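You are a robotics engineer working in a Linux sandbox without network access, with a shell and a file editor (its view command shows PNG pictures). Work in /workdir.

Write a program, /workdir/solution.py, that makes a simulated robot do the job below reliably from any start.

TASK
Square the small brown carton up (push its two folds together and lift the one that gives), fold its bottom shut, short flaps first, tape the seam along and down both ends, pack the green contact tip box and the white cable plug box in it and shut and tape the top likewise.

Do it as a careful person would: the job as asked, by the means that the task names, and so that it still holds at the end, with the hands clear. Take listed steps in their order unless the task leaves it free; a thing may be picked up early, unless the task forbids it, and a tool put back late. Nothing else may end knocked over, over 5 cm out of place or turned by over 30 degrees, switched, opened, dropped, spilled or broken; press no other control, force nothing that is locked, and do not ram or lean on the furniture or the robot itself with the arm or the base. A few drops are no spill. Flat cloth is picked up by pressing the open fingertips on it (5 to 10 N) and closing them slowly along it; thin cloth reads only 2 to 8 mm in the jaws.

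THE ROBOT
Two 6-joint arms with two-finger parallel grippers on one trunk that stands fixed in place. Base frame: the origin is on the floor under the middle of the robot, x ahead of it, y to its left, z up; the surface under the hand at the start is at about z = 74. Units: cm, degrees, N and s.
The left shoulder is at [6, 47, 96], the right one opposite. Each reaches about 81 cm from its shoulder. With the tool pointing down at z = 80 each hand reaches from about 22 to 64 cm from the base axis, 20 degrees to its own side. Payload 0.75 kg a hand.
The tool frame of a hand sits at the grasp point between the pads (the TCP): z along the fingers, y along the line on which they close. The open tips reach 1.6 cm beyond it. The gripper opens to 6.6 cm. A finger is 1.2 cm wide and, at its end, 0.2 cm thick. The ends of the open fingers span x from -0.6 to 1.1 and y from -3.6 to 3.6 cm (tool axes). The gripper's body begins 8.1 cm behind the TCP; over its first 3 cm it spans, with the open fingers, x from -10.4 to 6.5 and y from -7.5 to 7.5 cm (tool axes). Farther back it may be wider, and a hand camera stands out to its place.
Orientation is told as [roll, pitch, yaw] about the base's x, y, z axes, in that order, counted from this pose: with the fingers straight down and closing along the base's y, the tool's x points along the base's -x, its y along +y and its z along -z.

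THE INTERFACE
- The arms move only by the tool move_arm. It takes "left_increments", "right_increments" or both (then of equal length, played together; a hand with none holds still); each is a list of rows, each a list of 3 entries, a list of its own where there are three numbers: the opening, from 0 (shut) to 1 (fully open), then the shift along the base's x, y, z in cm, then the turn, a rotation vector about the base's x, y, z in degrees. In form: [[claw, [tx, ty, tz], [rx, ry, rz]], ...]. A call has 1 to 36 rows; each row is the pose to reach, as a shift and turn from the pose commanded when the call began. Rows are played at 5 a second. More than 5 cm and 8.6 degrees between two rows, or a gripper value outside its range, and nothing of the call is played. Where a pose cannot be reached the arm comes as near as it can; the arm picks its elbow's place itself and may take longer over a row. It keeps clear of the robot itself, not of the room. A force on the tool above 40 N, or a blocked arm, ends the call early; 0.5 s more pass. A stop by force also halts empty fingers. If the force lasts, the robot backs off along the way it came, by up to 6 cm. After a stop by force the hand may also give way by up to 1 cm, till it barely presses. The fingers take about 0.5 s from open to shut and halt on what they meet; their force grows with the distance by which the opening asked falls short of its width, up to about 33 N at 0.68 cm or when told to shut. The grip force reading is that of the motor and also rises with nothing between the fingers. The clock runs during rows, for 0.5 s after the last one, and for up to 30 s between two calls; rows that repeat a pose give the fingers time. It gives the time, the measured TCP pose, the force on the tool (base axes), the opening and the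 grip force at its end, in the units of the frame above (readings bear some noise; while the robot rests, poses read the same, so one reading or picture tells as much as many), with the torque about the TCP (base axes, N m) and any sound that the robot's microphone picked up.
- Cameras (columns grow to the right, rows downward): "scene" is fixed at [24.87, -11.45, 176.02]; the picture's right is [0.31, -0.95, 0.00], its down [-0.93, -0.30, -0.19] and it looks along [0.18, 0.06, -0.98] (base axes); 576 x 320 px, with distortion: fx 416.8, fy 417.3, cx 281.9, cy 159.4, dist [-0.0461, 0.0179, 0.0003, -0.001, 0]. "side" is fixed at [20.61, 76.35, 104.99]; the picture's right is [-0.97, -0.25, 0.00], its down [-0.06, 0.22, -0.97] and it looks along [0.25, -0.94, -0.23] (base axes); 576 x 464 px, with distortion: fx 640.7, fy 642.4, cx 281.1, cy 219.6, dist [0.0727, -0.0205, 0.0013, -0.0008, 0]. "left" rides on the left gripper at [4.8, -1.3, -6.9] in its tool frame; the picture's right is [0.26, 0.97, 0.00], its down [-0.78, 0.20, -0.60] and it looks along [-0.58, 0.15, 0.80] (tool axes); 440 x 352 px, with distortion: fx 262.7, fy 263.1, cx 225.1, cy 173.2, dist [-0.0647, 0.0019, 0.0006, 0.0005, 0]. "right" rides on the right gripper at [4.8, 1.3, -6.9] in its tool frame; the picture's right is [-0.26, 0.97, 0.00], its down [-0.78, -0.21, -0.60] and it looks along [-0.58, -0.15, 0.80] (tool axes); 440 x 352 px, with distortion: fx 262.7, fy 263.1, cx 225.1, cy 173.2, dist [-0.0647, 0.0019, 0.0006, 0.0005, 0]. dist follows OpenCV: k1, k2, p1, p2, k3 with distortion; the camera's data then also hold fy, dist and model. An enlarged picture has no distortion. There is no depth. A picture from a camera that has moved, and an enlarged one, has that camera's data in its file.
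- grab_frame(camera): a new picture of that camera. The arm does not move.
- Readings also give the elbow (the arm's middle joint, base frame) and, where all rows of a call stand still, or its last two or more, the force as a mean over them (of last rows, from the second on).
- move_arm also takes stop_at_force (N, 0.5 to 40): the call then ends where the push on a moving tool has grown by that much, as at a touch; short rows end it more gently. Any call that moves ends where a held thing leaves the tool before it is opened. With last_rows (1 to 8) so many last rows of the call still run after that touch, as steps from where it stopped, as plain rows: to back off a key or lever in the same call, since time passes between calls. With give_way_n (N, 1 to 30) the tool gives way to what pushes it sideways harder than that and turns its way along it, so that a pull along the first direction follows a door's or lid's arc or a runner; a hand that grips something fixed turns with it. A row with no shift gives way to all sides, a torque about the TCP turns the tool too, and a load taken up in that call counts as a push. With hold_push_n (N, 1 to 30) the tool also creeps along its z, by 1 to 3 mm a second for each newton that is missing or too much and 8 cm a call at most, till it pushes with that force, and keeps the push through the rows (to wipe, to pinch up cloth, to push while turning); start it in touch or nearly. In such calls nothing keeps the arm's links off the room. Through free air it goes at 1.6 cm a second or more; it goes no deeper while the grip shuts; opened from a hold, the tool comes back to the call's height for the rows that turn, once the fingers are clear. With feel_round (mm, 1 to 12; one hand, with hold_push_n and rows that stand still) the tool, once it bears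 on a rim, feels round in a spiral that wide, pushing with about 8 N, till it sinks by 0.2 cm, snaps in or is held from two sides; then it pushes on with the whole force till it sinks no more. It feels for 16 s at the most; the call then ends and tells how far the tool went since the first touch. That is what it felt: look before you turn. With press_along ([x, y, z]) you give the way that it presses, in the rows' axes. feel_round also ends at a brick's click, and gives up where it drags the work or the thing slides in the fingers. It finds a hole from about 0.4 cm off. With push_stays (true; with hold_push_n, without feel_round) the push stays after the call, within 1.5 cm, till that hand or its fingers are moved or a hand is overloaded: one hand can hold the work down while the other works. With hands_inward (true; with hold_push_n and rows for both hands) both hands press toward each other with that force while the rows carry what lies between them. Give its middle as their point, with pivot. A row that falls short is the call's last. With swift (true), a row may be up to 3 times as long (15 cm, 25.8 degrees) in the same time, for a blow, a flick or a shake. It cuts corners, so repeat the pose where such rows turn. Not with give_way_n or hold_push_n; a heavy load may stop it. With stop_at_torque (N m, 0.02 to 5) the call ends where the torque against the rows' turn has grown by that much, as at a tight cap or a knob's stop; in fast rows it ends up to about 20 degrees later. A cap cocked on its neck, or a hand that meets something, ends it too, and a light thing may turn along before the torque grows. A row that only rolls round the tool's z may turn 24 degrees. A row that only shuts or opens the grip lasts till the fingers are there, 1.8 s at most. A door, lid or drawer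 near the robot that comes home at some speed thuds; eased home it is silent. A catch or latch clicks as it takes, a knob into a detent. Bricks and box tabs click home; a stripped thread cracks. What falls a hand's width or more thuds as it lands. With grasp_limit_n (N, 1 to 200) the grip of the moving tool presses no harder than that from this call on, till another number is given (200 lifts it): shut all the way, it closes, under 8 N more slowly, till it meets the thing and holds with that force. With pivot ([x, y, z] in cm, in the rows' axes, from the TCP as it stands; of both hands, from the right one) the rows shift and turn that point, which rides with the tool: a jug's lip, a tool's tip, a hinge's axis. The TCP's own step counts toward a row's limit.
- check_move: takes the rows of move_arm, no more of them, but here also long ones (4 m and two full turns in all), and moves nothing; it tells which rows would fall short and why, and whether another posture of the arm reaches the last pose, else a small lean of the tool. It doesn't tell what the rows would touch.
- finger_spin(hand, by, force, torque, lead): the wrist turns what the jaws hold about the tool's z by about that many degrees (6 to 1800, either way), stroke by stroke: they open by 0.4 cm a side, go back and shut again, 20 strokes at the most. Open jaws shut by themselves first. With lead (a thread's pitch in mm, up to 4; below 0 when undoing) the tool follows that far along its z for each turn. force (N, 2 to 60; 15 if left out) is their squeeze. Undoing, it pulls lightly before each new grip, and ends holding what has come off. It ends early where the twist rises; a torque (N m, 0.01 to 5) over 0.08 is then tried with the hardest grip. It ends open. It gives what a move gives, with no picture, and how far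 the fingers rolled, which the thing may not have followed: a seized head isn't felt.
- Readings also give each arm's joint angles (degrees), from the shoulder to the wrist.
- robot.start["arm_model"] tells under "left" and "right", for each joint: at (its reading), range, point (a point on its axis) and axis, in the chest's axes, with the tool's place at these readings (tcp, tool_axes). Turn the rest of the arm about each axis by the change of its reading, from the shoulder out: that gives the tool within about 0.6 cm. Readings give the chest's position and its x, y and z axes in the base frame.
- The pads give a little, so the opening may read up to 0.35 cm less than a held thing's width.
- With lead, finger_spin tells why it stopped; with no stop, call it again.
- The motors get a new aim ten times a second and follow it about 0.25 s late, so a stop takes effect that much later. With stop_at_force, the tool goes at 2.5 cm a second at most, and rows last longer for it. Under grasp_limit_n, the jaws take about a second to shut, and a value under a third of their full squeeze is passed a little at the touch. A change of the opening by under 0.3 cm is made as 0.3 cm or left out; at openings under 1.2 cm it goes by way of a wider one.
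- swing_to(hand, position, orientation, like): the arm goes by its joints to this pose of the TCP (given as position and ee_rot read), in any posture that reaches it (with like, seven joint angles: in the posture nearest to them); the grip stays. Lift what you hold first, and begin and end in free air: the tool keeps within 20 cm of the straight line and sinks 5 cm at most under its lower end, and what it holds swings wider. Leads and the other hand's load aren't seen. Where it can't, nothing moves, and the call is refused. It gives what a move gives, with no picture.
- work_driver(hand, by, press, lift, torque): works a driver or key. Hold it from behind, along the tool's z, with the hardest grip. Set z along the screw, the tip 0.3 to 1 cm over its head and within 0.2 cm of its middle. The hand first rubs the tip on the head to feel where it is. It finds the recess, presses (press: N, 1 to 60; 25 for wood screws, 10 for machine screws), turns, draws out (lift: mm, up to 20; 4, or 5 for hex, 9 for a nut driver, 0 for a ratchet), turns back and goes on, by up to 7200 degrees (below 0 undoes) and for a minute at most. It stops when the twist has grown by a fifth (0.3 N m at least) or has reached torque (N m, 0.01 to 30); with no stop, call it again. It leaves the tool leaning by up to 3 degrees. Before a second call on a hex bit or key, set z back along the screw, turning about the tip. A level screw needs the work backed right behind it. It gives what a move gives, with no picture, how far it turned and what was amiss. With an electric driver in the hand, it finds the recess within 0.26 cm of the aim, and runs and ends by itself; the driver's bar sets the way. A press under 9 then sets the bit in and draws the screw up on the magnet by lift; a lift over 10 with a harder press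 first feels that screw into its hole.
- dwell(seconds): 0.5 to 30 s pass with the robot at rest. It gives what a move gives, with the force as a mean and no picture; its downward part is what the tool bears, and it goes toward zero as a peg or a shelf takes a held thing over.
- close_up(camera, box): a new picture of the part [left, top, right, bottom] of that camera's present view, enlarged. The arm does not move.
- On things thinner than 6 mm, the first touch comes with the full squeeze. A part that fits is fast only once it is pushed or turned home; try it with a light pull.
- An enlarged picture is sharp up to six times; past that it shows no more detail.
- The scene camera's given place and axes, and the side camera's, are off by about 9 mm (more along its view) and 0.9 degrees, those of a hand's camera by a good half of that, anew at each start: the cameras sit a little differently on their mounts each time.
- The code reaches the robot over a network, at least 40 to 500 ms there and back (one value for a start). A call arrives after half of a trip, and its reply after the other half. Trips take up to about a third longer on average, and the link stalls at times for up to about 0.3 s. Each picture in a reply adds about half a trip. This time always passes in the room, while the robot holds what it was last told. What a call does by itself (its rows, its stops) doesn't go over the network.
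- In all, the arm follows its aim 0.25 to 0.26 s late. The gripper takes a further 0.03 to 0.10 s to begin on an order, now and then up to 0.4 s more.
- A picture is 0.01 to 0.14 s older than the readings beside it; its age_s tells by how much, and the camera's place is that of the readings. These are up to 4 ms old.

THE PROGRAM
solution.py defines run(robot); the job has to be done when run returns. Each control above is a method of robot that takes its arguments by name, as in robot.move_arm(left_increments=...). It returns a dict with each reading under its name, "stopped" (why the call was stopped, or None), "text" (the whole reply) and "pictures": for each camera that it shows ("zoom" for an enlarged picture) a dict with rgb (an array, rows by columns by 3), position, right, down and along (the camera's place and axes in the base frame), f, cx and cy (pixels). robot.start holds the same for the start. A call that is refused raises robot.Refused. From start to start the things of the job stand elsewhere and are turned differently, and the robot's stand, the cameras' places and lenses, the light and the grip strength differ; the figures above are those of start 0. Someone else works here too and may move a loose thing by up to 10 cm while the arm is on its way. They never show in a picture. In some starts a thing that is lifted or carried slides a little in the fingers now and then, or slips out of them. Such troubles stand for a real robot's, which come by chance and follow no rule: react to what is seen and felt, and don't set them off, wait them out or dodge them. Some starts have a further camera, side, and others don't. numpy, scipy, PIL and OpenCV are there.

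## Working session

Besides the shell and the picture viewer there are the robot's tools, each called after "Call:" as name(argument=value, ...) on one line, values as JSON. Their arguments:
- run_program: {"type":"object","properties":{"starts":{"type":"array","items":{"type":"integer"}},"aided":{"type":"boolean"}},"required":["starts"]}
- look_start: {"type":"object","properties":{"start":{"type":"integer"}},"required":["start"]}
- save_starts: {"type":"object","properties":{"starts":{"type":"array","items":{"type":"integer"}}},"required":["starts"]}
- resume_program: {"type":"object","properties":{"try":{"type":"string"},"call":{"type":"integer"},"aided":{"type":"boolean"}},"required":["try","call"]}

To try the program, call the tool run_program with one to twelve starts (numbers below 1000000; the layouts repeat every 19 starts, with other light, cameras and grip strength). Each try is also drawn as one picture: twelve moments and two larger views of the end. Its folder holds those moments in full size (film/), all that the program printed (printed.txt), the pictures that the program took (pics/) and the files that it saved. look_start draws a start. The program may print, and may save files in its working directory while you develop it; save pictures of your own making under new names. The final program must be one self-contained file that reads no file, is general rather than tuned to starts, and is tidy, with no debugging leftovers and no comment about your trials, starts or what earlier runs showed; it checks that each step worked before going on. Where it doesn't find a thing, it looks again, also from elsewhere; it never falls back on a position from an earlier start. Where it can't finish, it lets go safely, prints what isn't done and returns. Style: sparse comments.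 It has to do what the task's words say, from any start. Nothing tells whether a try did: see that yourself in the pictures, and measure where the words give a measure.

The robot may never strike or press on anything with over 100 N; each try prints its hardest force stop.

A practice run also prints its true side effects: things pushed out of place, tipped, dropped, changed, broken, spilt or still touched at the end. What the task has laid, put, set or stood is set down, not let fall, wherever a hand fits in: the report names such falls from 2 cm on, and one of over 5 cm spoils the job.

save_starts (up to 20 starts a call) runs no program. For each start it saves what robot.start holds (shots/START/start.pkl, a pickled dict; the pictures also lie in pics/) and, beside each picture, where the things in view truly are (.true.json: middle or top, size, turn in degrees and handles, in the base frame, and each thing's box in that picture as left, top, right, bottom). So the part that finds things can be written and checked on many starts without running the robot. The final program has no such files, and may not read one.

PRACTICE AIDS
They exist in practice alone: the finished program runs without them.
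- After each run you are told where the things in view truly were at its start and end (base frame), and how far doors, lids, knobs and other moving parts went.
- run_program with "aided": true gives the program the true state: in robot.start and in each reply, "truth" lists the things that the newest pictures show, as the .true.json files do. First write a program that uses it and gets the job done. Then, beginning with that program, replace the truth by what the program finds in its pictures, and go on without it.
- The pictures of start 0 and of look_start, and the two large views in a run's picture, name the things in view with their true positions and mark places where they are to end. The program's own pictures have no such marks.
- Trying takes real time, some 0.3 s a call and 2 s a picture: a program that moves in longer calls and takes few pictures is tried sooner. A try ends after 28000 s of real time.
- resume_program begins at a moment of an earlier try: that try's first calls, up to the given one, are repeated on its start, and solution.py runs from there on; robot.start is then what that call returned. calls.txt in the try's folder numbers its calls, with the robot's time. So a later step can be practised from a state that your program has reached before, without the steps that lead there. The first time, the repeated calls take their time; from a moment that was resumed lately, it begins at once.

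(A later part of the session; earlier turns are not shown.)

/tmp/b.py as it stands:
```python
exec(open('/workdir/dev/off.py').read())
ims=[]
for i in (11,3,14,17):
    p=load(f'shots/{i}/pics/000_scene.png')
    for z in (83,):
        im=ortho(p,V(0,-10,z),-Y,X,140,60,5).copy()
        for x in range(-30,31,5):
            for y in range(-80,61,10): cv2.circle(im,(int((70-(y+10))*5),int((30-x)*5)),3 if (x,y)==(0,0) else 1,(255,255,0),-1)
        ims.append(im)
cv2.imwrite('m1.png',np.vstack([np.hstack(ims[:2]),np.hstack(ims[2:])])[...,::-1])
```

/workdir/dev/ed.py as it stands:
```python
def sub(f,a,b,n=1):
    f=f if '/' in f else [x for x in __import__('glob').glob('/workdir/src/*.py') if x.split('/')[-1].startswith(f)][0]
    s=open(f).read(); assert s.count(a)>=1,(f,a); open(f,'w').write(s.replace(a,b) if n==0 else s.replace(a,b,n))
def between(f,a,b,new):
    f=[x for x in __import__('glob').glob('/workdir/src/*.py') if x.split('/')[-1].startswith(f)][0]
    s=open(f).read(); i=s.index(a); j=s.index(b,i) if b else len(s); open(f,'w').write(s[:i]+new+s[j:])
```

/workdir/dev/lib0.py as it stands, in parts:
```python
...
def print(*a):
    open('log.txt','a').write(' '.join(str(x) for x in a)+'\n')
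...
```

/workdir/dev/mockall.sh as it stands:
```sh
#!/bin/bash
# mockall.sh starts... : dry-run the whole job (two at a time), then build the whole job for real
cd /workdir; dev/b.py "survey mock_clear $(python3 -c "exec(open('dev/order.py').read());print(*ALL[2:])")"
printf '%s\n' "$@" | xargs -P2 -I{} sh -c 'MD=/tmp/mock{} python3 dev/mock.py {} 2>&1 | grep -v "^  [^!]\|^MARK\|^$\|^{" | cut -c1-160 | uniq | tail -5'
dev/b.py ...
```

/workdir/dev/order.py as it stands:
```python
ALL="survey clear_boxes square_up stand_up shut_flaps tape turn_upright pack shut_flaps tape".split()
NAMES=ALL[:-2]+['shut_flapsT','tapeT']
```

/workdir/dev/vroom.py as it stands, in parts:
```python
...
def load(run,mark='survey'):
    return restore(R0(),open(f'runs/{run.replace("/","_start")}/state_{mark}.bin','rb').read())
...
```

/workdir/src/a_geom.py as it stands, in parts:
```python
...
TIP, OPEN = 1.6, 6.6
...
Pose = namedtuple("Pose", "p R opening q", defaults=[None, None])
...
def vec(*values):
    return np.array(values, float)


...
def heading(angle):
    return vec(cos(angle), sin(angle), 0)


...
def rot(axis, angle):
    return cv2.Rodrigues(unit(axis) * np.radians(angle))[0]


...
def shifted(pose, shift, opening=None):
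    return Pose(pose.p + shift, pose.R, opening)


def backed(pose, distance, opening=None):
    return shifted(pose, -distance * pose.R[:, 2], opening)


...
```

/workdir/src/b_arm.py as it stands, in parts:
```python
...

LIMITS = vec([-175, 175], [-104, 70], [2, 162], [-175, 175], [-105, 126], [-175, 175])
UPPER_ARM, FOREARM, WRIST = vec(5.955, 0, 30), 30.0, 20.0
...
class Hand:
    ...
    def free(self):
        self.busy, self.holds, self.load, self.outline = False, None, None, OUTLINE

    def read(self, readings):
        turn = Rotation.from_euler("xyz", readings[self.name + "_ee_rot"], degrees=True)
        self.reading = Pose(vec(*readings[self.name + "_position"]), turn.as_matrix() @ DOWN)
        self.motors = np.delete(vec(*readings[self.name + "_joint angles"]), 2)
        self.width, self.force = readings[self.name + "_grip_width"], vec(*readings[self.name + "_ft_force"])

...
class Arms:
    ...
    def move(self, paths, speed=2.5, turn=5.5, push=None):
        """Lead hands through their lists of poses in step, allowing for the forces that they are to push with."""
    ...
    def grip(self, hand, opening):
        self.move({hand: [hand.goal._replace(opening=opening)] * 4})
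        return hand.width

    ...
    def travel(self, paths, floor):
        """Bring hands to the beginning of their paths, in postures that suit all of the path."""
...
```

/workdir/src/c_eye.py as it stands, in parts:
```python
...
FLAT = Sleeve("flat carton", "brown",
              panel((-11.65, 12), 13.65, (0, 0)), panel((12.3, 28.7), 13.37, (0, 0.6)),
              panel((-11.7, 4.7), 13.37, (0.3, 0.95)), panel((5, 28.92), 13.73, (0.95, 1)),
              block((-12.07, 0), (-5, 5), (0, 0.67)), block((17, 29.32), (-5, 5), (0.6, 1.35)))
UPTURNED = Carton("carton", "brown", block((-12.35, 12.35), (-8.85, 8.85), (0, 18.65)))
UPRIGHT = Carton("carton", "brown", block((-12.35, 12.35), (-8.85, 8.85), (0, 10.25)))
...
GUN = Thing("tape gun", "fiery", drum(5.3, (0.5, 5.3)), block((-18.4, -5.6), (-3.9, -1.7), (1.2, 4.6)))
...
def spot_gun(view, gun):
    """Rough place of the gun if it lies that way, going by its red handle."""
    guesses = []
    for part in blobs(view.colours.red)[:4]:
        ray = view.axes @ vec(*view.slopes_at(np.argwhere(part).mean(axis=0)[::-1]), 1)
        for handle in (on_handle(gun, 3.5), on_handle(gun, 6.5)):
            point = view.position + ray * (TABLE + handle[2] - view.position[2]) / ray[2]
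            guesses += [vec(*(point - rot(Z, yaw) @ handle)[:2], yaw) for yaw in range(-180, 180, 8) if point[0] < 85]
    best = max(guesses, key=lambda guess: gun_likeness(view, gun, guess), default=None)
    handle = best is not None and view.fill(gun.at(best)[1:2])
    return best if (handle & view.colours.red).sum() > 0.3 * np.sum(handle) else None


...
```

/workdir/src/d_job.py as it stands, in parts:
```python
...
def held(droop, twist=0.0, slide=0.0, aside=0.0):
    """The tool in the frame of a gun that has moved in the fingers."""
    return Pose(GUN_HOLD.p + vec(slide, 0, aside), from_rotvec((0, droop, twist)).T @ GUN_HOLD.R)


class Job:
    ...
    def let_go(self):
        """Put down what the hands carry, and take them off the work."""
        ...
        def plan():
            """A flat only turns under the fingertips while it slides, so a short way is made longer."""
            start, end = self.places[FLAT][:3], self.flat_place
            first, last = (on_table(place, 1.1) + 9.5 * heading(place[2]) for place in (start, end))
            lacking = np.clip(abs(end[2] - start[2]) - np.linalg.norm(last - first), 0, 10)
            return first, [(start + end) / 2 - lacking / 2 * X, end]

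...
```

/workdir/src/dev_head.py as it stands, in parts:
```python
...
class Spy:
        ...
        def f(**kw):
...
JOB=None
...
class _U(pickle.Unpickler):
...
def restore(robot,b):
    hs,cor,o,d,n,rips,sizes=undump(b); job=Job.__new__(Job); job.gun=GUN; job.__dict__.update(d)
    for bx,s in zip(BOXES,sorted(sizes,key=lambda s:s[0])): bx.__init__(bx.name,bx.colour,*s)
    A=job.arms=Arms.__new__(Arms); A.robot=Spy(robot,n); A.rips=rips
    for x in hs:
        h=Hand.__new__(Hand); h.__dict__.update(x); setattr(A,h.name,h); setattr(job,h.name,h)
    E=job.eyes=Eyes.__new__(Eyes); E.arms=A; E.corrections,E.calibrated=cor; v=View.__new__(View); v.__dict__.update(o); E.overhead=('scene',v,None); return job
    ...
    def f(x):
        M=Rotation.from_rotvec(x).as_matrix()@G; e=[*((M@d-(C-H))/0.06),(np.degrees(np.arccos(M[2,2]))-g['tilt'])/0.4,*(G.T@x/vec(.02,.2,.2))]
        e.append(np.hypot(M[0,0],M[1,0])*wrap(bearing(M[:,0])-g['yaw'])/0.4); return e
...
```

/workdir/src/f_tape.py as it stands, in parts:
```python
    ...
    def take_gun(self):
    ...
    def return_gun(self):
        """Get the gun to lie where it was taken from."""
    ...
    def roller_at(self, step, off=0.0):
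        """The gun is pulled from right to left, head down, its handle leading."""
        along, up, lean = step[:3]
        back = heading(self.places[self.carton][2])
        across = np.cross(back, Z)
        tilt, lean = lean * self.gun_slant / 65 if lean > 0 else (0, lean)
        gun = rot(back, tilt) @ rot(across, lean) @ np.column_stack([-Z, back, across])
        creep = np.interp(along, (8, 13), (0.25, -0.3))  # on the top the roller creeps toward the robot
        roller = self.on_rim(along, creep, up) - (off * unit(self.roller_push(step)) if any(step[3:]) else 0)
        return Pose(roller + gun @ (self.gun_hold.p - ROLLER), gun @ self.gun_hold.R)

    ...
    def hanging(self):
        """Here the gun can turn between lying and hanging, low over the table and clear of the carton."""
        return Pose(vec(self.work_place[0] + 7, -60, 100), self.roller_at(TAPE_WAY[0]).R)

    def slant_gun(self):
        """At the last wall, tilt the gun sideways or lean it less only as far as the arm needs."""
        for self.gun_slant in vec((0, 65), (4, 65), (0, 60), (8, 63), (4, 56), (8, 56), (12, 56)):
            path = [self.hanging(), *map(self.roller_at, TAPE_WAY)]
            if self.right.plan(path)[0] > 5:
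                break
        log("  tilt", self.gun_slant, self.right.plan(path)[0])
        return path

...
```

```bash
cd /workdir && python3 - <<'E'
exec(open('dev/ed.py').read())
sub('f_','self.roller_at(TAPE_WAY[0]).R)','self.roller_at((0, 0, 3)).R)')
E
cat > /tmp/rt.py <<'E'
__name__='x'
exec(open('/workdir/dev/vroom.py').read())
def log(*a): pass
J=load('097/9','shut_flaps'); W0=TAPE_WAY
for lean in (3,-15,-30):
  TAPE_WAY=tuple((a,u,max(l,lean) if l<0 else l,*r) for a,u,l,*r in W0)
  print('lean',lean)
  for E in (20,27,32,36,38):
    x=max(39,E+11); J.work_place=vec(x,-15,-68); tp=vec(x,0.35*(x-39)-16,-48); o=[]
    for J.carton in (UPTURNED,UPRIGHT):
        for droop in (4,14):
            J.gun_hold=held(droop); J.places[J.carton]=vec(*tp,2,90,90,90,90)
            p=J.slant_gun(); o.append(f"{J.gun_slant} {J.right.plan(p)[0]:.0f} first {J.right.plan(p[:8])[0]:.0f}")
    print('  ',E,' | '.join(o))
E
python3 /tmp/rt.py
```

```text
lean 3
   20 [ 0. 65.] 25 first 25 | [ 0. 65.] 14 first 25 | [ 0. 65.] 10 first 25 | [ 0. 65.] 13 first 25
   27 [ 0. 65.] 25 first 25 | [ 0. 65.] 14 first 25 | [ 0. 65.] 10 first 25 | [ 0. 65.] 13 first 25
   32 [ 0. 65.] 25 first 25 | [ 4. 65.] 13 first 25 | [ 0. 65.] 10 first 25 | [ 0. 65.] 12 first 25
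   36 [ 0. 65.] 21 first 25 | [ 8. 63.] 12 first 25 | [ 0. 65.] 10 first 25 | [ 0. 65.] 6 first 25
   38 [ 0. 65.] 15 first 25 | [ 8. 63.] 5 first 23 | [ 0. 65.] 10 first 25 | [ 4. 65.] 7 first 25
lean -15
   20 [ 0. 65.] 25 first 25 | [ 0. 65.] 14 first 25 | [ 0. 65.] 10 first 25 | [ 0. 65.] 13 first 25
   27 [ 0. 65.] 25 first 25 | [ 0. 65.] 14 first 25 | [ 0. 65.] 10 first 25 | [ 0. 65.] 13 first 25
   32 [ 0. 65.] 25 first 25 | [ 4. 65.] 13 first 25 | [ 0. 65.] 10 first 25 | [ 0. 65.] 12 first 25
   36 [ 0. 65.] 21 first 25 | [ 8. 63.] 11 first 11 | [ 0. 65.] 10 first 25 | [ 0. 65.] 6 first 25
   38 [ 0. 65.] 15 first 22 | [12. 56.] -3 first -3 | [ 0. 65.] 10 first 25 | [ 4. 65.] 7 first 21
lean -30
   20 [ 0. 65.] 25 first 25 | [ 0. 65.] 14 first 25 | [ 0. 65.] 10 first 25 | [ 0. 65.] 13 first 25
   27 [ 0. 65.] 25 first 25 | [ 0. 65.] 14 first 25 | [ 0. 65.] 10 first 25 | [ 0. 65.] 13 first 25
   32 [ 0. 65.] 25 first 25 | [ 4. 65.] 13 first 15 | [ 0. 65.] 10 first 25 | [ 0. 65.] 12 first 25
   36 [ 0. 65.] 11 first 11 | [12. 56.] -14 first -14 | [ 0. 65.] 10 first 22 | [12. 56.] 4 first 4
   38 [12. 56.] -4 first -4 | [12. 56.] -29 first -29 | [ 0. 65.] 10 first 13 | [12. 56.] -11 first -11
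```

```bash
cd /workdir && python3 - <<'E'
exec(open('dev/ed.py').read())
sub('f_','''        tilt, lean = lean * self.gun_slant / 65 if lean > 0 else (0, lean)
''','''        first, last, tilt = self.gun_slant
        lean, tilt = np.interp(lean, (-30, 0, 65), (first, 0, last)), np.interp(lean, (0, 65), (0, tilt))
''')
between('f_','    def slant_gun(self):','        log("  tilt"','''    def slant_gun(self):
        """Lean the gun less at the walls, or tilt it sideways at the last one, only as far as the arm needs."""
        for (last, tilt), first in product(((65, 0), (65, 4), (60, 0), (63, 8), (56, 4), (56, 8), (56, 12)), (-30, -20, -10, 0)):
            self.gun_slant = first, last, tilt
            path = [self.hanging(), *map(self.roller_at, TAPE_WAY)]
            if self.right.plan(path)[0] > 5:
                break
''')
sub('dev_',"job.gun=GUN; job.__dict__.update(d)","job.gun=GUN; job.__dict__.update(d); job.gun_slant=(0,65,0)")
E
dev/mockall.sh 0 1 3 11 2>&1 | tail -30; grep -n "bad pose" -B3 /tmp/mock0/log.txt | head -20; ls /tmp/mock0
```

```text
== 0 rows 4480
MOCK right bad pose [ 10.34 -46.11 103.62] q [-162.52  -68.89  139.31    1.61  129.57 -153.08]
MOCK right bad pose [  9.79 -46.07 103.81] q [-159.09  -68.03  138.65    1.7   128.61 -149.86]
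MOCK right bad pose [  9.25 -46.09 104.01] q [-155.65  -67.18  137.99    1.79  127.65 -146.65]
MOCK right bad pose [  8.72 -46.18 104.21] q [-152.22  -66.32  137.34    1.89  126.7  -143.43]
== 1 rows 4257
== 3 rows 4391
== 11 rows 4526
cal.pkl
log.txt
state_brace.bin
state_crease_flaps.bin
state_crease_flapsT.bin
state_crease_left_flap.bin
state_crease_left_flapT.bin
state_fold_long_flaps.bin
state_fold_long_flapsT.bin
state_mock_clear.bin
state_pack.bin
state_shut_flaps.bin
state_shut_flapsT.bin
state_square_up.bin
state_stand_up.bin
state_survey.bin
state_tape.bin
state_tapeT.bin
state_turn_upright.bin
```

```bash
cd /workdir && MD=/tmp/mock0; dev/b.py "survey mock_clear square_up stand_up shut_flaps tape"; MD=/tmp/mock0 python3 dev/mock.py 0 2>&1 | cut -c1-170 | grep -n "bad pose\|tilt\|gun \|anchor\|MARK" | awk 'NR<14 || /MARK|tilt|gun/' | head -30; grep -n "bad pose" dev/mock.py
```

```text
10:  gun lies 0 [ 55.43 -53.52   5.09] None
11:MARK survey 48
13:MARK mock_clear 49
32:MARK square_up 111
35:MARK stand_up 126
60:MARK shut_flaps 229
61:   237 gun l[-0.66  0.91 -6.39] r[ 0.67  0.33 -0.45] W2.0 c:[46.1, -7.1, 74.2] y-90.0 t0
62:  tilt (-30, 65, 0) 23.23
63:  tilt (-30, 65, 0) 22.08
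73:   272 anchor F l[0. 0. 0.] r[0. 0. 0.] l[-0.3   0.91 -5.07] r[-0.54  0.4  -0.79] W2.0 c:[46.1, -7.1, 74.2] y-90.0 t0
87:MARK tape 322
46:                if q is None or (q<LIMITS[:,0]).any() or (q>LIMITS[:,1]).any(): open('log.txt','a').write(f'MOCK {n} bad pose {P.p} q {q}\n')
```

```bash
cd /workdir && dev/b.py "survey mock_clear square_up stand_up shut_flaps tape turn_upright pack shut_flaps tape"; MD=/tmp/mock0 python3 dev/mock.py 0 > /tmp/o.txt 2>&1; n=$(grep -n "bad pose" /tmp/o.txt | head -1 | cut -d: -f1); sed -n "$((n-3)),$((n+1))p" /tmp/o.txt | cut -c1-170; grep -c "bad pose" /tmp/o.txt; grep "bad pose" /tmp/o.txt | cut -c1-120 | sed -n '1~6p'; sed -n 35,50p dev/mock.py
```

```text
0
            best=min(best,((np.linalg.norm(a[:,None]-b,axis=2)-ra[:,None]-rb).min(),i))
        if best[0]<float(os.environ.get('GAP',2.5)):
            import traceback; open('log.txt','a').write(f'GAP {best[0]:.1f} row {best[1]}/{m} '+'>'.join(f.name for f in traceback.extract_stack()[3:-5])+'\n')
    def move_arm(s,**k):
        tr={n:[s.q[n]] for n in s.h}
        for n,h in s.h.items():
            rows=k.get(n+'_increments')
            if not rows: continue
            assert 1<=len(rows)<=36; last=p0=s.p[n]; s.rows+=len(rows)
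            for c,t,r in rows:
                P=Pose(p0.p+t,from_rotvec(r)@p0.R); assert steps_between(last,P,5,8.6)==1 and 0<=c<=1.0001; q=h.solve(P,s.q[n]); s.q[n]=s.q[n] if q is None else q
                if q is None or (q<LIMITS[:,0]).any() or (q>LIMITS[:,1]).any(): open('log.txt','a').write(f'MOCK {n} bad pose {P.p} q {q}\n')
                last=P; tr[n].append(s.q[n])
            s.p[n]=last; s.w[n]=c*6.6
            for i,t in((6,GREEN_BOX),(7,WHITE_BOX)):
                sol,col=s.world[i]sed: invalid option -- '3'
Usage: sed [OPTION]... {script-only-if-no-other-script} [input-file]...

  -n, --quiet, --silent
                 suppress automatic printing of pattern space
      --debug
                 annotate program execution
  -e script, --expression=script
                 add the script to the commands to be executed
  -f script-file, --file=script-file
                 add the contents of script-file to the commands to be executed
  --follow-symlinks
                 follow symlinks when processing in place
  -i[SUFFIX], --in-place[=SUFFIX]
                 edit files in place (makes backup if SUFFIX supplied)
  -l N, --line-length=N
                 specify the desired line-wrap length for the 'l' command
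  --posix
                 disable all GNU extensions.
  -E, -r, --regexp-extended
                 use extended regular expressions in the script
                 (for portability use POSIX -E).
  -s, --separate
                 consider files as separate rather than as a single,
                 continuous long stream.
      --sandbox
                 operate in sandbox mode (disable e/r/w commands).
  -u, --unbuffered
                 load minimal amounts of data from the input files and flush
                 the output buffers more often
  -z, --null-data
                 separate lines by NUL characters
      --help     display this help and exit
      --version  output version information and exit

If no -e, --expression, -f, or --file option is given, then the first
non-option argument is taken as the sed script to interpret.  All
remaining arguments are names of input files; if no input files are
specified, then the standard input is read.

GNU sed home page: <https://www.gnu.org/software/sed/>.
General help using GNU software: <https://www.gnu.org/gethelp/>.
```

```bash
cd /workdir && head -3 /tmp/o.txt; cat /tmp/o.txt | wc -l; grep -n "bad pose" /tmp/mock0/log.txt | head -2; sed -n 60,200p dev/mock.py | grep -n "print\|log" | cut -c1-220
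```

```text
  see 5 flat  2 [ 46.1  -7.1 -90. ] [-0. -0.  0.]
  see 7 green 2 [40.8 17.8 77. ] [ 0. -0.  0.]
  see 9 white 2 [ 56.5  21.  -20. ] [ 0.  0. -0.]
163
28:        G['run'](m); open('log.txt','a').write(f'== {st} rows {m.rows}\n')
29:    print(open('log.txt').read())
```

```bash
cd /workdir && sed -i "s/open('log.txt','a').write(f'MOCK {n} bad pose {P.p} q {q}\\\\n')/open('log.txt','a').write(f'MOCK {n} bad pose {P.p} q {q} '+'>'.join(f.name for f in __import__('traceback').extract_stack()[5:-5])+'\\\\n')/" dev/mock.py; tail -4 /tmp/o.txt | cut -c1-200; dev/b.py ... ; dev/mockall.sh 0 | cut -c1-200; grep "bad pose" /tmp/mock0/log.txt | sed -n '1p;$p' | cut -c1-250
```

```text
   564 (-19, 5) r[-0.05 -0.3   1.59]  F l[0. 0. 0.] r[0. 0. 0.]
MARK tapeT 588
== 0 rows 4480

== 0 rows 4480
```

```bash
cd /workdir && dev/mockall.sh 1 >/dev/null; grep "bad pose" /tmp/mock1/log.txt | sed -n '1p;$p' | cut -c1-250; grep -c "bad pose" /tmp/mock1/log.txt;  grep -m1 -B3 "bad pose" /tmp/mock1/log.txt | cut -c1-200
```

```text
MOCK right bad pose [ 14.59 -48.69 101.62] q [-190.26  -76.78  145.46    0.5   137.59 -179.17] find><lambda>>find_gun>view_of>_travel2>travel>move
MOCK right bad pose [  8.72 -46.18 104.21] q [-152.22  -66.32  137.34    1.89  126.7  -143.43] rest>_travel2>travel>move
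14
  see 7 green 2 [46.7 13.8 57. ] [ 0. -0.  0.]
  see 9 white 2 [ 58.4  14.1 -87. ] [-0.  0.  0.]
  cal True 15 [ 0.04 -0.    0.01  0.    0.    0.14] [ 0.01  0.06 -0.05 -0.03  0.01 -0.12]
MOCK right bad pose [ 14.59 -48.69 101.62] q [-190.26  -76.78  145.46    0.5   137.59 -179.17] find><lambda>>find_gun>view_of>_travel2>travel>move
```

```bash
cd /workdir && python3 - <<'E'
exec(open('dev/ed.py').read())
sub('b_','LIMITS = vec([-175, 175], [-104','LIMITS = vec([-130, 130], [-104')
sub('c_','if point[0] < 85]','if 15 < point[0] < 85]')
E
cat > /tmp/extra.py <<'E'
def drop(k):
    J=JOB; h=J.right
    try:
        J.take_gun()
        rng=np.random.default_rng(k+int(J.places[FLAT][0]*100))
        for _ in range(20):
            back=heading(-48+rng.uniform(-30,30)); across=np.cross(back,Z)
            tilt,lean,up=[(rng.uniform(15,25),rng.uniform(-10,10),3),(0,rng.uniform(-45,-30),0),(rng.uniform(-5,8),rng.uniform(-40,20),6)][k]
            gun=rot(back,tilt)@rot(across,lean)@np.column_stack([-Z,back,across])
            pose=Pose(vec(J.work_place[0]+11+6*(k==0),-63,74+up+(14.5 if k==1 else 21)),gun@J.gun_hold.R)
            if h.plan([pose])[0]>4: break
        J.arms.travel({h:shifted(pose,7*Z)},79); J.arms.move({h:pose}); h.free(); J.arms.grip(h,OPEN); J.arms.move({h:backed(h.goal,9)})
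        log('DROPPED',k)
        J.return_gun()
    except Trouble as e:
        log('FAILED',k,e,'>'.join(f.name for f in traceback.extract_tb(e.__traceback__)[1:])); J.let_go()
E
dev/b.py "survey drop(0) drop(1) drop(2)"
```

```text
(no output)
```

Call:
run_program(starts=[0,1,3,7,9,10,11,13,14,15,16,17], aided=true)

```text
start 0: the program ran to its end; ended at 449 s after 225 calls; force stops 0; side effects: none; picture: runs/098_start0/film.png
truly, at the start (base frame, cm): small brown carton middle [46.1, -7.1, 74.2], turned -90.0 degrees; green contact tip box middle [40.8, 17.8, 75.7], turned 77.0 degrees; small brown carton inside top [41.7, -7.1, 82.8], turned -90.0 degrees; white cable plug box middle [56.5, 21.0, 76.2], turned -20.0 degrees; small brown carton left bottom flap middle [37.1, -3.7, 74.9], turned to 0.0 degrees (shut 90.0, open 0.0); small brown carton left wall middle [46.1, -3.6, 74.9], turned to 2.0 degrees (shut 90.0, open 0.0); small brown carton front bottom flap middle [36.8, -7.2, 74.2], turned to 0.0 degrees (shut 90.0, open 0.0); small brown carton back bottom flap middle [36.9, -24.2, 75.2], turned to 0.0 degrees (shut 90.0, open 0.0); small brown carton left top flap middle [55.1, -3.5, 74.9], turned to 0.0 degrees (shut 90.0, open 0.0); folded orange t-shirt middle [51.0, 46.6, 76.9], turned -89.0 degrees; folded orange t-shirt middle [51.6, 45.8, 74.9], turned -91.0 degrees; small brown carton back wall middle [46.3, -24.1, 75.2], turned to 178.0 degrees (shut 90.0, open 0.0); small brown carton front top flap middle [55.5, -7.1, 74.2], turned to 0.0 degrees (shut 90.0, open 0.0)
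truly, at the end (base frame, cm): small brown carton middle [46.1, -7.1, 74.2], turned -90.0 degrees; green contact tip box middle [40.8, 17.8, 75.7], turned 77.0 degrees; small brown carton inside top [41.7, -7.1, 82.8], turned -90.0 degrees; white cable plug box middle [56.5, 21.0, 76.2], turned -20.0 degrees; folded orange t-shirt middle [51.0, 46.6, 76.9], turned -89.0 degrees
truly, parts that move: small brown carton left bottom flap turns from 90 (shut) to 0 (open) degrees: 0 at the start, 0 to 0 on the way, 0 at the end; small brown carton left wall turns from 90 (shut) to 0 (open) degrees: 2 at the start, 2 to 2 on the way, 2 at the end; small brown carton front bottom flap turns from 90 (shut) to 0 (open) degrees: 0 at the start, 0 to 0 on the way, 0 at the end; small brown carton back bottom flap turns from 90 (shut) to 0 (open) degrees: 0 at the start, 0 to 0 on the way, 0 at the end; small brown carton left top flap turns from 90 (shut) to 0 (open) degrees: 0 at the start, 0 to 0 on the way, 0 at the end; small brown carton back wall turns from 90 (shut) to 0 (open) degrees: 178 at the start, 178 to 178 on the way, 178 at the end; small brown carton front top flap turns from 90 (shut) to 0 (open) degrees: 0 at the start, 0 to 0 on the way, 0 at the end; small brown carton back top flap turns from 90 (shut) to 0 (open) degrees: 0 at the start, 0 to 0 on the way, 0 at the end
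Trying again: the tape gun does not stay in place.
Trying again: the right hand cannot reach its work.
Trying again: the right hand cannot reach its work.
Trying again: the right hand cannot reach its work.
Trying again: the right hand cannot reach its work.
Trying again: the right hand cannot reach its work.
Trying again: the right hand cannot reach its work.
Trying again: the right hand cannot reach its work.
Trying again: the right hand cannot reach its work.
Trying again: the right hand cannot reach its work.
Trying again: the right hand cannot reach its work.

start 1: the program ran to its end; ended at 664 s after 353 calls; force stops 0; side effects: none; picture: runs/098_start1/film.png
truly, at the start (base frame, cm): green contact tip box middle [46.7, 13.8, 75.7], turned 57.0 degrees; small brown carton inside top [44.1, -10.1, 82.8], turned -72.0 degrees; white cable plug box middle [58.4, 14.1, 76.2], turned 93.0 degrees; small brown carton front bottom flap middle [39.4, -11.6, 74.2], turned to 0.0 degrees (shut 90.0, open 0.0); small brown carton left bottom flap middle [38.7, -8.2, 74.9], turned to 0.0 degrees (shut 90.0, open 0.0); small brown carton back bottom flap middle [44.5, -27.8, 75.2], turned to 0.0 degrees (shut 90.0, open 0.0); small brown carton left wall middle [47.3, -5.4, 74.9], turned to 2.0 degrees (shut 90.0, open 0.0); small brown carton right bottom flap middle [46.0, -31.0, 74.5], turned to -0.0 degrees (shut 90.0, open 0.0); small brown carton back wall middle [53.5, -25.0, 75.2], turned to 178.0 degrees (shut 90.0, open 0.0); small brown carton right wall middle [54.6, -28.3, 74.5], turned to 2.0 degrees (shut 90.0, open 0.0); small brown carton left top flap middle [55.8, -2.7, 74.9], turned to 0.0 degrees (shut 90.0, open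 0.0); small brown carton front top flap middle [57.3, -5.9, 74.2], turned to 0.0 degrees (shut 90.0, open 0.0); small brown carton back top flap middle [62.4, -22.1, 75.2], turned to 0.0 degrees (shut 90.0, open 0.0); small brown carton right top flap middle [63.1, -25.6, 74.5], turned to -0.0 degrees (shut 90.0, open 0.0); folded orange t-shirt middle [61.0, 46.6, 76.9], turned -89.0 degrees; folded orange t-shirt middle [61.6, 45.8, 74.9], turned -91.0 degrees
truly, at the end (base frame, cm): small brown carton middle [48.3, -8.8, 74.2], turned -72.0 degrees; green contact tip box middle [46.7, 13.8, 75.7], turned 57.0 degrees; small brown carton inside top [44.1, -10.1, 82.8], turned -72.0 degrees; white cable plug box middle [58.4, 14.1, 76.2], turned 93.0 degrees
truly, parts that move: small brown carton front bottom flap turns from 90 (shut) to 0 (open) degrees: 0 at the start, 0 to 0 on the way, 0 at the end; small brown carton left bottom flap turns from 90 (shut) to 0 (open) degrees: 0 at the start, 0 to 0 on the way, 0 at the end; small brown carton back bottom flap turns from 90 (shut) to 0 (open) degrees: 0 at the start, 0 to 0 on the way, 0 at the end; small brown carton left wall turns from 90 (shut) to 0 (open) degrees: 2 at the start, 2 to 2 on the way, 2 at the end; small brown carton right bottom flap turns from 90 (shut) to 0 (open) degrees: -0 at the start, -0 to -0 on the way, -0 at the end; small brown carton back wall turns from 90 (shut) to 0 (open) degrees: 178 at the start, 178 to 178 on the way, 178 at the end; small brown carton right wall turns from 90 (shut) to 0 (open) degrees: 2 at the start, 2 to 2 on the way, 2 at the end; small brown carton left top flap turns from 90 (shut) to 0 (open) degrees: 0 at the start, 0 to 0 on the way, 0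 at the end
Trying again: the tape gun does not stay in place.
Trying again: the tape gun does not stay in place.
Trying again: the tape gun does not stay in place.
Trying again: the right hand cannot reach its work.
Trying again: the tape gun does not stay in place.
Trying again: the right hand cannot reach its work.
Trying again: the tape gun does not stay in place.
Trying again: the tape gun does not stay in place.
Trying again: the tape gun does not stay in place.
Trying again: the tape gun does not stay in place.
Trying again: the tape gun does not stay in place.
Trying again: the tape gun does not stay in place.
Trying again: the tape gun does not stay in place.
Trying again: the right hand cannot reach its work.
Trying again: the tape gun does not stay in place.
Trying again: the tape gun does not stay in place.
Trying again: the tape gun does not stay in place.
Trying again: the tape gun does not stay in place.

start 3: the program ran to its end; ended at 387 s after 199 calls; force stops 0; side effects: none; picture: runs/098_start3/film.png
truly, at the start (base frame, cm): green contact tip box middle [48.6, 15.7, 75.7], turned 107.0 degrees; small brown carton inside top [49.5, -16.7, 82.8], turned -91.0 degrees; white cable plug box middle [63.1, 6.2, 76.2], turned -92.0 degrees; small brown carton back bottom flap middle [44.2, -33.6, 75.2], turned to 0.0 degrees (shut 90.0, open 0.0); small brown carton front bottom flap middle [44.5, -16.6, 74.2], turned to 0.0 degrees (shut 90.0, open 0.0); small brown carton left bottom flap middle [45.0, -13.1, 74.9], turned to 0.0 degrees (shut 90.0, open 0.0); small brown carton right bottom flap middle [44.5, -37.2, 74.5], turned to -0.0 degrees (shut 90.0, open 0.0); small brown carton back wall middle [53.6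, -33.8, 75.2], turned to 178.0 degrees (shut 90.0, open 0.0); small brown carton left wall middle [54.0, -13.3, 74.9], turned to 2.0 degrees (shut 90.0, open 0.0); small brown carton right wall middle [53.5, -37.4, 74.5], turned to 2.0 degrees (shut 90.0, open 0.0); folded orange t-shirt middle [61.0, 41.6, 76.9], turned -89.0 degrees; small brown carton back top flap middle [63.0, -34.0, 75.2], turned to 0.0 degrees (shut 90.0, open 0.0); small brown carton front top flap middle [63.3, -17.0, 74.2], turned to 0.0 degrees (shut 90.0, open 0.0); small brown carton left top flap middle [63.0, -13.5, 74.9], turned to 0.0 degrees (shut 90.0, open 0.0); folded orange t-shirt middle [61.6, 40.8, 74.9], turned -91.0 degrees; small brown carton right top flap middle [62.5, -37.5, 74.5], turned to -0.0 degrees (shut 90.0, open 0.0)
truly, at the end (base frame, cm): small brown carton middle [53.9, -16.8, 74.2], turned -91.0 degrees; green contact tip box middle [48.6, 15.7, 75.7], turned 107.0 degrees; small brown carton inside top [49.5, -16.7, 82.8], turned -91.0 degrees; white cable plug box middle [63.1, 6.2, 76.2], turned -92.0 degrees; small brown carton right bottom flap middle [44.5, -37.2, 74.5], turned to -0.0 degrees (shut 90.0, open 0.0)
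truly, parts that move: small brown carton back bottom flap turns from 90 (shut) to 0 (open) degrees: 0 at the start, 0 to 0 on the way, 0 at the end; small brown carton front bottom flap turns from 90 (shut) to 0 (open) degrees: 0 at the start, 0 to 0 on the way, 0 at the end; small brown carton left bottom flap turns from 90 (shut) to 0 (open) degrees: 0 at the start, 0 to 0 on the way, 0 at the end; small brown carton right bottom flap turns from 90 (shut) to 0 (open) degrees: -0 at the start, -0 to -0 on the way, -0 at the end; small brown carton back wall turns from 90 (shut) to 0 (open) degrees: 178 at the start, 178 to 178 on the way, 178 at the end; small brown carton left wall turns from 90 (shut) to 0 (open) degrees: 2 at the start, 2 to 2 on the way, 2 at the end; small brown carton right wall turns from 90 (shut) to 0 (open) degrees: 2 at the start, 2 to 2 on the way, 2 at the end; small brown carton back top flap turns from 90 (shut) to 0 (open) degrees: 0 at the start, 0 to 0 on the way, 0 at the end
Trying again: the right hand cannot reach its work.
Trying again: the right hand cannot reach its work.
Trying again: the right hand cannot reach its work.
Trying again: the right hand cannot reach its work.
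Trying again: the right hand cannot reach its work.
Trying again: the right hand cannot reach its work.
Trying again: the right hand cannot reach its work.
Trying again: the right hand cannot reach its work.
Trying again: the right hand cannot reach its work.
Trying again: the right hand cannot reach its work.
Trying again: the right hand cannot reach its work.
Trying again: the right hand cannot reach its work.
Trying again: the right hand cannot reach its work.
Trying again: the right hand cannot reach its work.
Trying again: the right hand cannot reach its work.

start 7: the program ran to its end; ended at 553 s after 253 calls; force stops 0; side effects: none; picture: runs/098_start7/film.png
truly, at the start (base frame, cm): green contact tip box middle [42.8, 25.3, 75.7], turned 3.0 degrees; small brown carton inside top [38.3, -13.9, 82.8], turned -75.0 degrees; white cable plug box middle [55.4, 13.8, 76.2], turned 111.0 degrees; small brown carton front bottom flap middle [33.5, -15.1, 74.2], turned to 0.0 degrees (shut 90.0, open 0.0); small brown carton left bottom flap middle [33.0, -11.7, 74.9], turned to 0.0 degrees (shut 90.0, open 0.0); small brown carton left wall middle [41.7, -9.3, 74.9], turned to 2.0 degrees (shut 90.0, open 0.0); small brown carton back bottom flap middle [37.9, -31.6, 75.2], turned to 0.0 degrees (shut 90.0, open 0.0); small brown carton back wall middle [47.0, -29.2, 75.2], turned to 178.0 degrees (shut 90.0, open 0.0); small brown carton left top flap middle [50.4, -7.0, 74.9], turned to 0.0 degrees (shut 90.0, open 0.0); small brown carton front top flap middle [51.7, -10.3, 74.2], turned to 0.0 degrees (shut 90.0, open 0.0); small brown carton right bottom flap middle [39.2, -34.9, 74.5], turned to -0.0 degrees (shut 90.0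, open 0.0); small brown carton right wall middle [47.9, -32.6, 74.5], turned to 2.0 degrees (shut 90.0, open 0.0); small brown carton back top flap middle [56.0, -26.7, 75.2], turned to 0.0 degrees (shut 90.0, open 0.0); folded orange t-shirt middle [51.0, 51.6, 76.9], turned -89.0 degrees; folded orange t-shirt middle [51.6, 50.8, 74.9], turned -91.0 degrees; red tape gun middle [53.2, -48.1, 76.9], turned 10.0 degrees
truly, at the end (base frame, cm): small brown carton middle [42.6, -12.7, 74.2], turned -75.0 degrees; green contact tip box middle [42.8, 25.3, 75.7], turned 3.0 degrees; small brown carton inside top [38.3, -13.9, 82.8], turned -75.0 degrees; white cable plug box middle [55.4, 13.8, 76.2], turned 111.0 degrees; folded orange t-shirt middle [51.0, 51.6, 76.9], turned -89.0 degrees; small brown carton right bottom flap middle [39.2, -34.9, 74.5], turned to -0.0 degrees (shut 90.0, open 0.0); small brown carton back bottom flap middle [37.9, -31.6, 75.2], turned to 0.0 degrees (shut 90.0, open 0.0); folded orange t-shirt middle [51.6, 50.8, 74.9], turned -91.0 degrees
truly, parts that move: small brown carton front bottom flap turns from 90 (shut) to 0 (open) degrees: 0 at the start, 0 to 0 on the way, 0 at the end; small brown carton left bottom flap turns from 90 (shut) to 0 (open) degrees: 0 at the start, 0 to 0 on the way, 0 at the end; small brown carton left wall turns from 90 (shut) to 0 (open) degrees: 2 at the start, 2 to 2 on the way, 2 at the end; small brown carton back bottom flap turns from 90 (shut) to 0 (open) degrees: 0 at the start, 0 to 0 on the way, 0 at the end; small brown carton back wall turns from 90 (shut) to 0 (open) degrees: 178 at the start, 178 to 178 on the way, 178 at the end; small brown carton left top flap turns from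 90 (shut) to 0 (open) degrees: 0 at the start, 0 to 0 on the way, 0 at the end; small brown carton front top flap turns from 90 (shut) to 0 (open) degrees: 0 at the start, 0 to 0 on the way, 0 at the end; small brown carton right bottom flap turns from 90 (shut) to 0 (open) degrees: -0 at the start, -0 to -0 on the way, -0 at the end
Trying again: the right hand cannot reach its work.
Trying again: the right hand cannot reach its work.
Trying again: the right hand cannot reach its work.
Trying again: the right hand cannot reach its work.
Trying again: the right hand cannot reach its work.
Trying again: the right hand cannot reach its work.
Trying again: the right hand cannot reach its work.
Trying again: the right hand cannot reach its work.
Trying again: the right hand cannot reach its work.
Trying again: the right hand cannot reach its work.
Trying again: the right hand cannot reach its work.
Trying again: the right hand cannot reach its work.
Trying again: the right hand cannot reach its work.

start 9: the program ran to its end; ended at 478 s after 226 calls; force stops 0; side effects: none; picture: runs/098_start9/film.png
truly, at the start (base frame, cm): green contact tip box middle [40.5, 10.5, 75.7], turned 66.0 degrees; small brown carton inside top [43.4, -14.3, 82.8], turned -79.0 degrees; white cable plug box middle [58.4, 18.2, 76.2], turned 133.0 degrees; small brown carton back bottom flap middle [41.9, -31.9, 75.2], turned to 0.0 degrees (shut 90.0, open 0.0); small brown carton back wall middle [51.1, -30.0, 75.2], turned to 178.0 degrees (shut 90.0, open 0.0); small brown carton right bottom flap middle [43.0, -35.3, 74.5], turned to -0.0 degrees (shut 90.0, open 0.0); small brown carton right wall middle [51.8, -33.5, 74.5], turned to 2.0 degrees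 (shut 90.0, open 0.0); small brown carton front bottom flap middle [38.6, -15.2, 74.2], turned to 0.0 degrees (shut 90.0, open 0.0); small brown carton back top flap middle [60.3, -28.2, 75.2], turned to 0.0 degrees (shut 90.0, open 0.0); small brown carton left bottom flap middle [38.2, -11.7, 74.9], turned to 0.0 degrees (shut 90.0, open 0.0); small brown carton left wall middle [47.1, -9.9, 74.9], turned to 2.0 degrees (shut 90.0, open 0.0); small brown carton right top flap middle [60.7, -31.7, 74.5], turned to -0.0 degrees (shut 90.0, open 0.0); small brown carton front top flap middle [57.0, -11.5, 74.2], turned to 0.0 degrees (shut 90.0, open 0.0); small brown carton left top flap middle [55.9, -8.1, 74.9], turned to 0.0 degrees (shut 90.0, open 0.0); folded orange t-shirt middle [56.0, 46.6, 76.9], turned -89.0 degrees; folded orange t-shirt middle [56.6, 45.8, 74.9], turned -91.0 degrees
truly, at the end (base frame, cm): small brown carton middle [47.8, -13.4, 74.2], turned -78.0 degrees; green contact tip box middle [40.5, 10.5, 75.7], turned 66.0 degrees; small brown carton inside top [43.4, -14.3, 82.8], turned -78.0 degrees; white cable plug box middle [58.4, 18.2, 76.2], turned 133.0 degrees; small brown carton right bottom flap middle [43.0, -35.3, 74.5], turned to -0.0 degrees (shut 90.0, open 0.0)
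truly, parts that move: small brown carton back bottom flap turns from 90 (shut) to 0 (open) degrees: 0 at the start, 0 to 0 on the way, 0 at the end; small brown carton back wall turns from 90 (shut) to 0 (open) degrees: 178 at the start, 178 to 178 on the way, 178 at the end; small brown carton right bottom flap turns from 90 (shut) to 0 (open) degrees: -0 at the start, -0 to -0 on the way, -0 at the end; small brown carton right wall turns from 90 (shut) to 0 (open) degrees: 2 at the start, 2 to 2 on the way, 2 at the end; small brown carton front bottom flap turns from 90 (shut) to 0 (open) degrees: 0 at the start, 0 to 0 on the way, 0 at the end; small brown carton back top flap turns from 90 (shut) to 0 (open) degrees: 0 at the start, 0 to 0 on the way, 0 at the end; small brown carton left bottom flap turns from 90 (shut) to 0 (open) degrees: 0 at the start, 0 to 0 on the way, 0 at the end; small brown carton left wall turns from 90 (shut) to 0 (open) degrees: 2 at the start, 2 to 2 on the way, 2 at the end
Trying again: the right hand cannot reach its work.
Trying again: the right hand cannot reach its work.
Trying again: the right hand cannot reach its work.
Trying again: the right hand cannot reach its work.
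Trying again: the right hand cannot reach its work.
Trying again: the right hand cannot reach its work.
Trying again: the right hand cannot reach its work.

start 10: the program ran to its end; ended at 616 s after 256 calls; force stops 0; side effects: none; picture: runs/098_start10/film.png
truly, at the start (base frame, cm): small brown carton middle [49.6, -15.4, 74.2], turned -103.0 degrees; green contact tip box middle [36.6, 8.1, 75.7], turned 41.0 degrees; small brown carton inside top [45.3, -14.4, 82.8], turned -103.0 degrees; white cable plug box middle [55.5, 4.6, 76.2], turned -23.0 degrees; small brown carton back bottom flap middle [36.7, -29.9, 75.2], turned to 0.0 degrees (shut 90.0, open 0.0); small brown carton front bottom flap middle [40.5, -13.3, 74.2], turned to 0.0 degrees (shut 90.0, open 0.0); small brown carton left bottom flap middle [41.6, -10.0, 74.9], turned to 0.0 degrees (shut 90.0, open 0.0); small brown carton right bottom flap middle [36.3, -33.4, 74.5], turned to -0.0 degrees (shut 90.0, open 0.0); small brown carton back wall middle [45.8, -32.0, 75.2], turned to 178.0 degrees (shut 90.0, open 0.0); small brown carton left wall middle [50.4, -12.0, 74.9], turned to 2.0 degrees (shut 90.0, open 0.0); small brown carton back top flap middle [55.0, -34.1, 75.2], turned to 0.0 degrees (shut 90.0, open 0.0); small brown carton front top flap middle [58.8, -17.5, 74.2], turned to 0.0 degrees (shut 90.0, open 0.0); small brown carton left top flap middle [59.2, -14.0, 74.9], turned to 0.0 degrees (shut 90.0, open 0.0); folded orange t-shirt middle [51.0, 41.6, 76.9], turned -89.0 degrees; folded orange t-shirt middle [51.6, 40.8, 74.9], turned -91.0 degrees
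truly, at the end (base frame, cm): small brown carton middle [49.6, -15.4, 74.2], turned -103.0 degrees; green contact tip box middle [36.6, 8.1, 75.7], turned 41.0 degrees; small brown carton inside top [45.3, -14.4, 82.8], turned -103.0 degrees; white cable plug box middle [55.5, 4.6, 76.2], turned -23.0 degrees; small brown carton right bottom flap middle [36.3, -33.4, 74.5], turned to -0.0 degrees (shut 90.0, open 0.0); red tape gun middle [39.8, -80.2, 78.9], turned -56.0 degrees; folded orange t-shirt middle [51.0, 41.6, 76.9], turned -89.0 degrees; small brown carton back bottom flap middle [36.7, -29.9, 75.2], turned to 0.0 degrees (shut 90.0, open 0.0)
truly, parts that move: small brown carton back bottom flap turns from 90 (shut) to 0 (open) degrees: 0 at the start, 0 to 0 on the way, 0 at the end; small brown carton front bottom flap turns from 90 (shut) to 0 (open) degrees: 0 at the start, 0 to 0 on the way, 0 at the end; small brown carton left bottom flap turns from 90 (shut) to 0 (open) degrees: 0 at the start, 0 to 0 on the way, 0 at the end; small brown carton right bottom flap turns from 90 (shut) to 0 (open) degrees: -0 at the start, -0 to -0 on the way, -0 at the end; small brown carton back wall turns from 90 (shut) to 0 (open) degrees: 178 at the start, 178 to 178 on the way, 178 at the end; small brown carton left wall turns from 90 (shut) to 0 (open) degrees: 2 at the start, 2 to 2 on the way, 2 at the end; small brown carton back top flap turns from 90 (shut) to 0 (open) degrees: 0 at the start, 0 to 0 on the way, 0 at the end; small brown carton front top flap turns from 90 (shut) to 0 (open) degrees: 0 at the start, 0 to 0 on the way, 0 at the end

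start 11: the program ran to its end; ended at 633 s after 298 calls; force stops 0; side effects: none; picture: runs/098_start11/film.png
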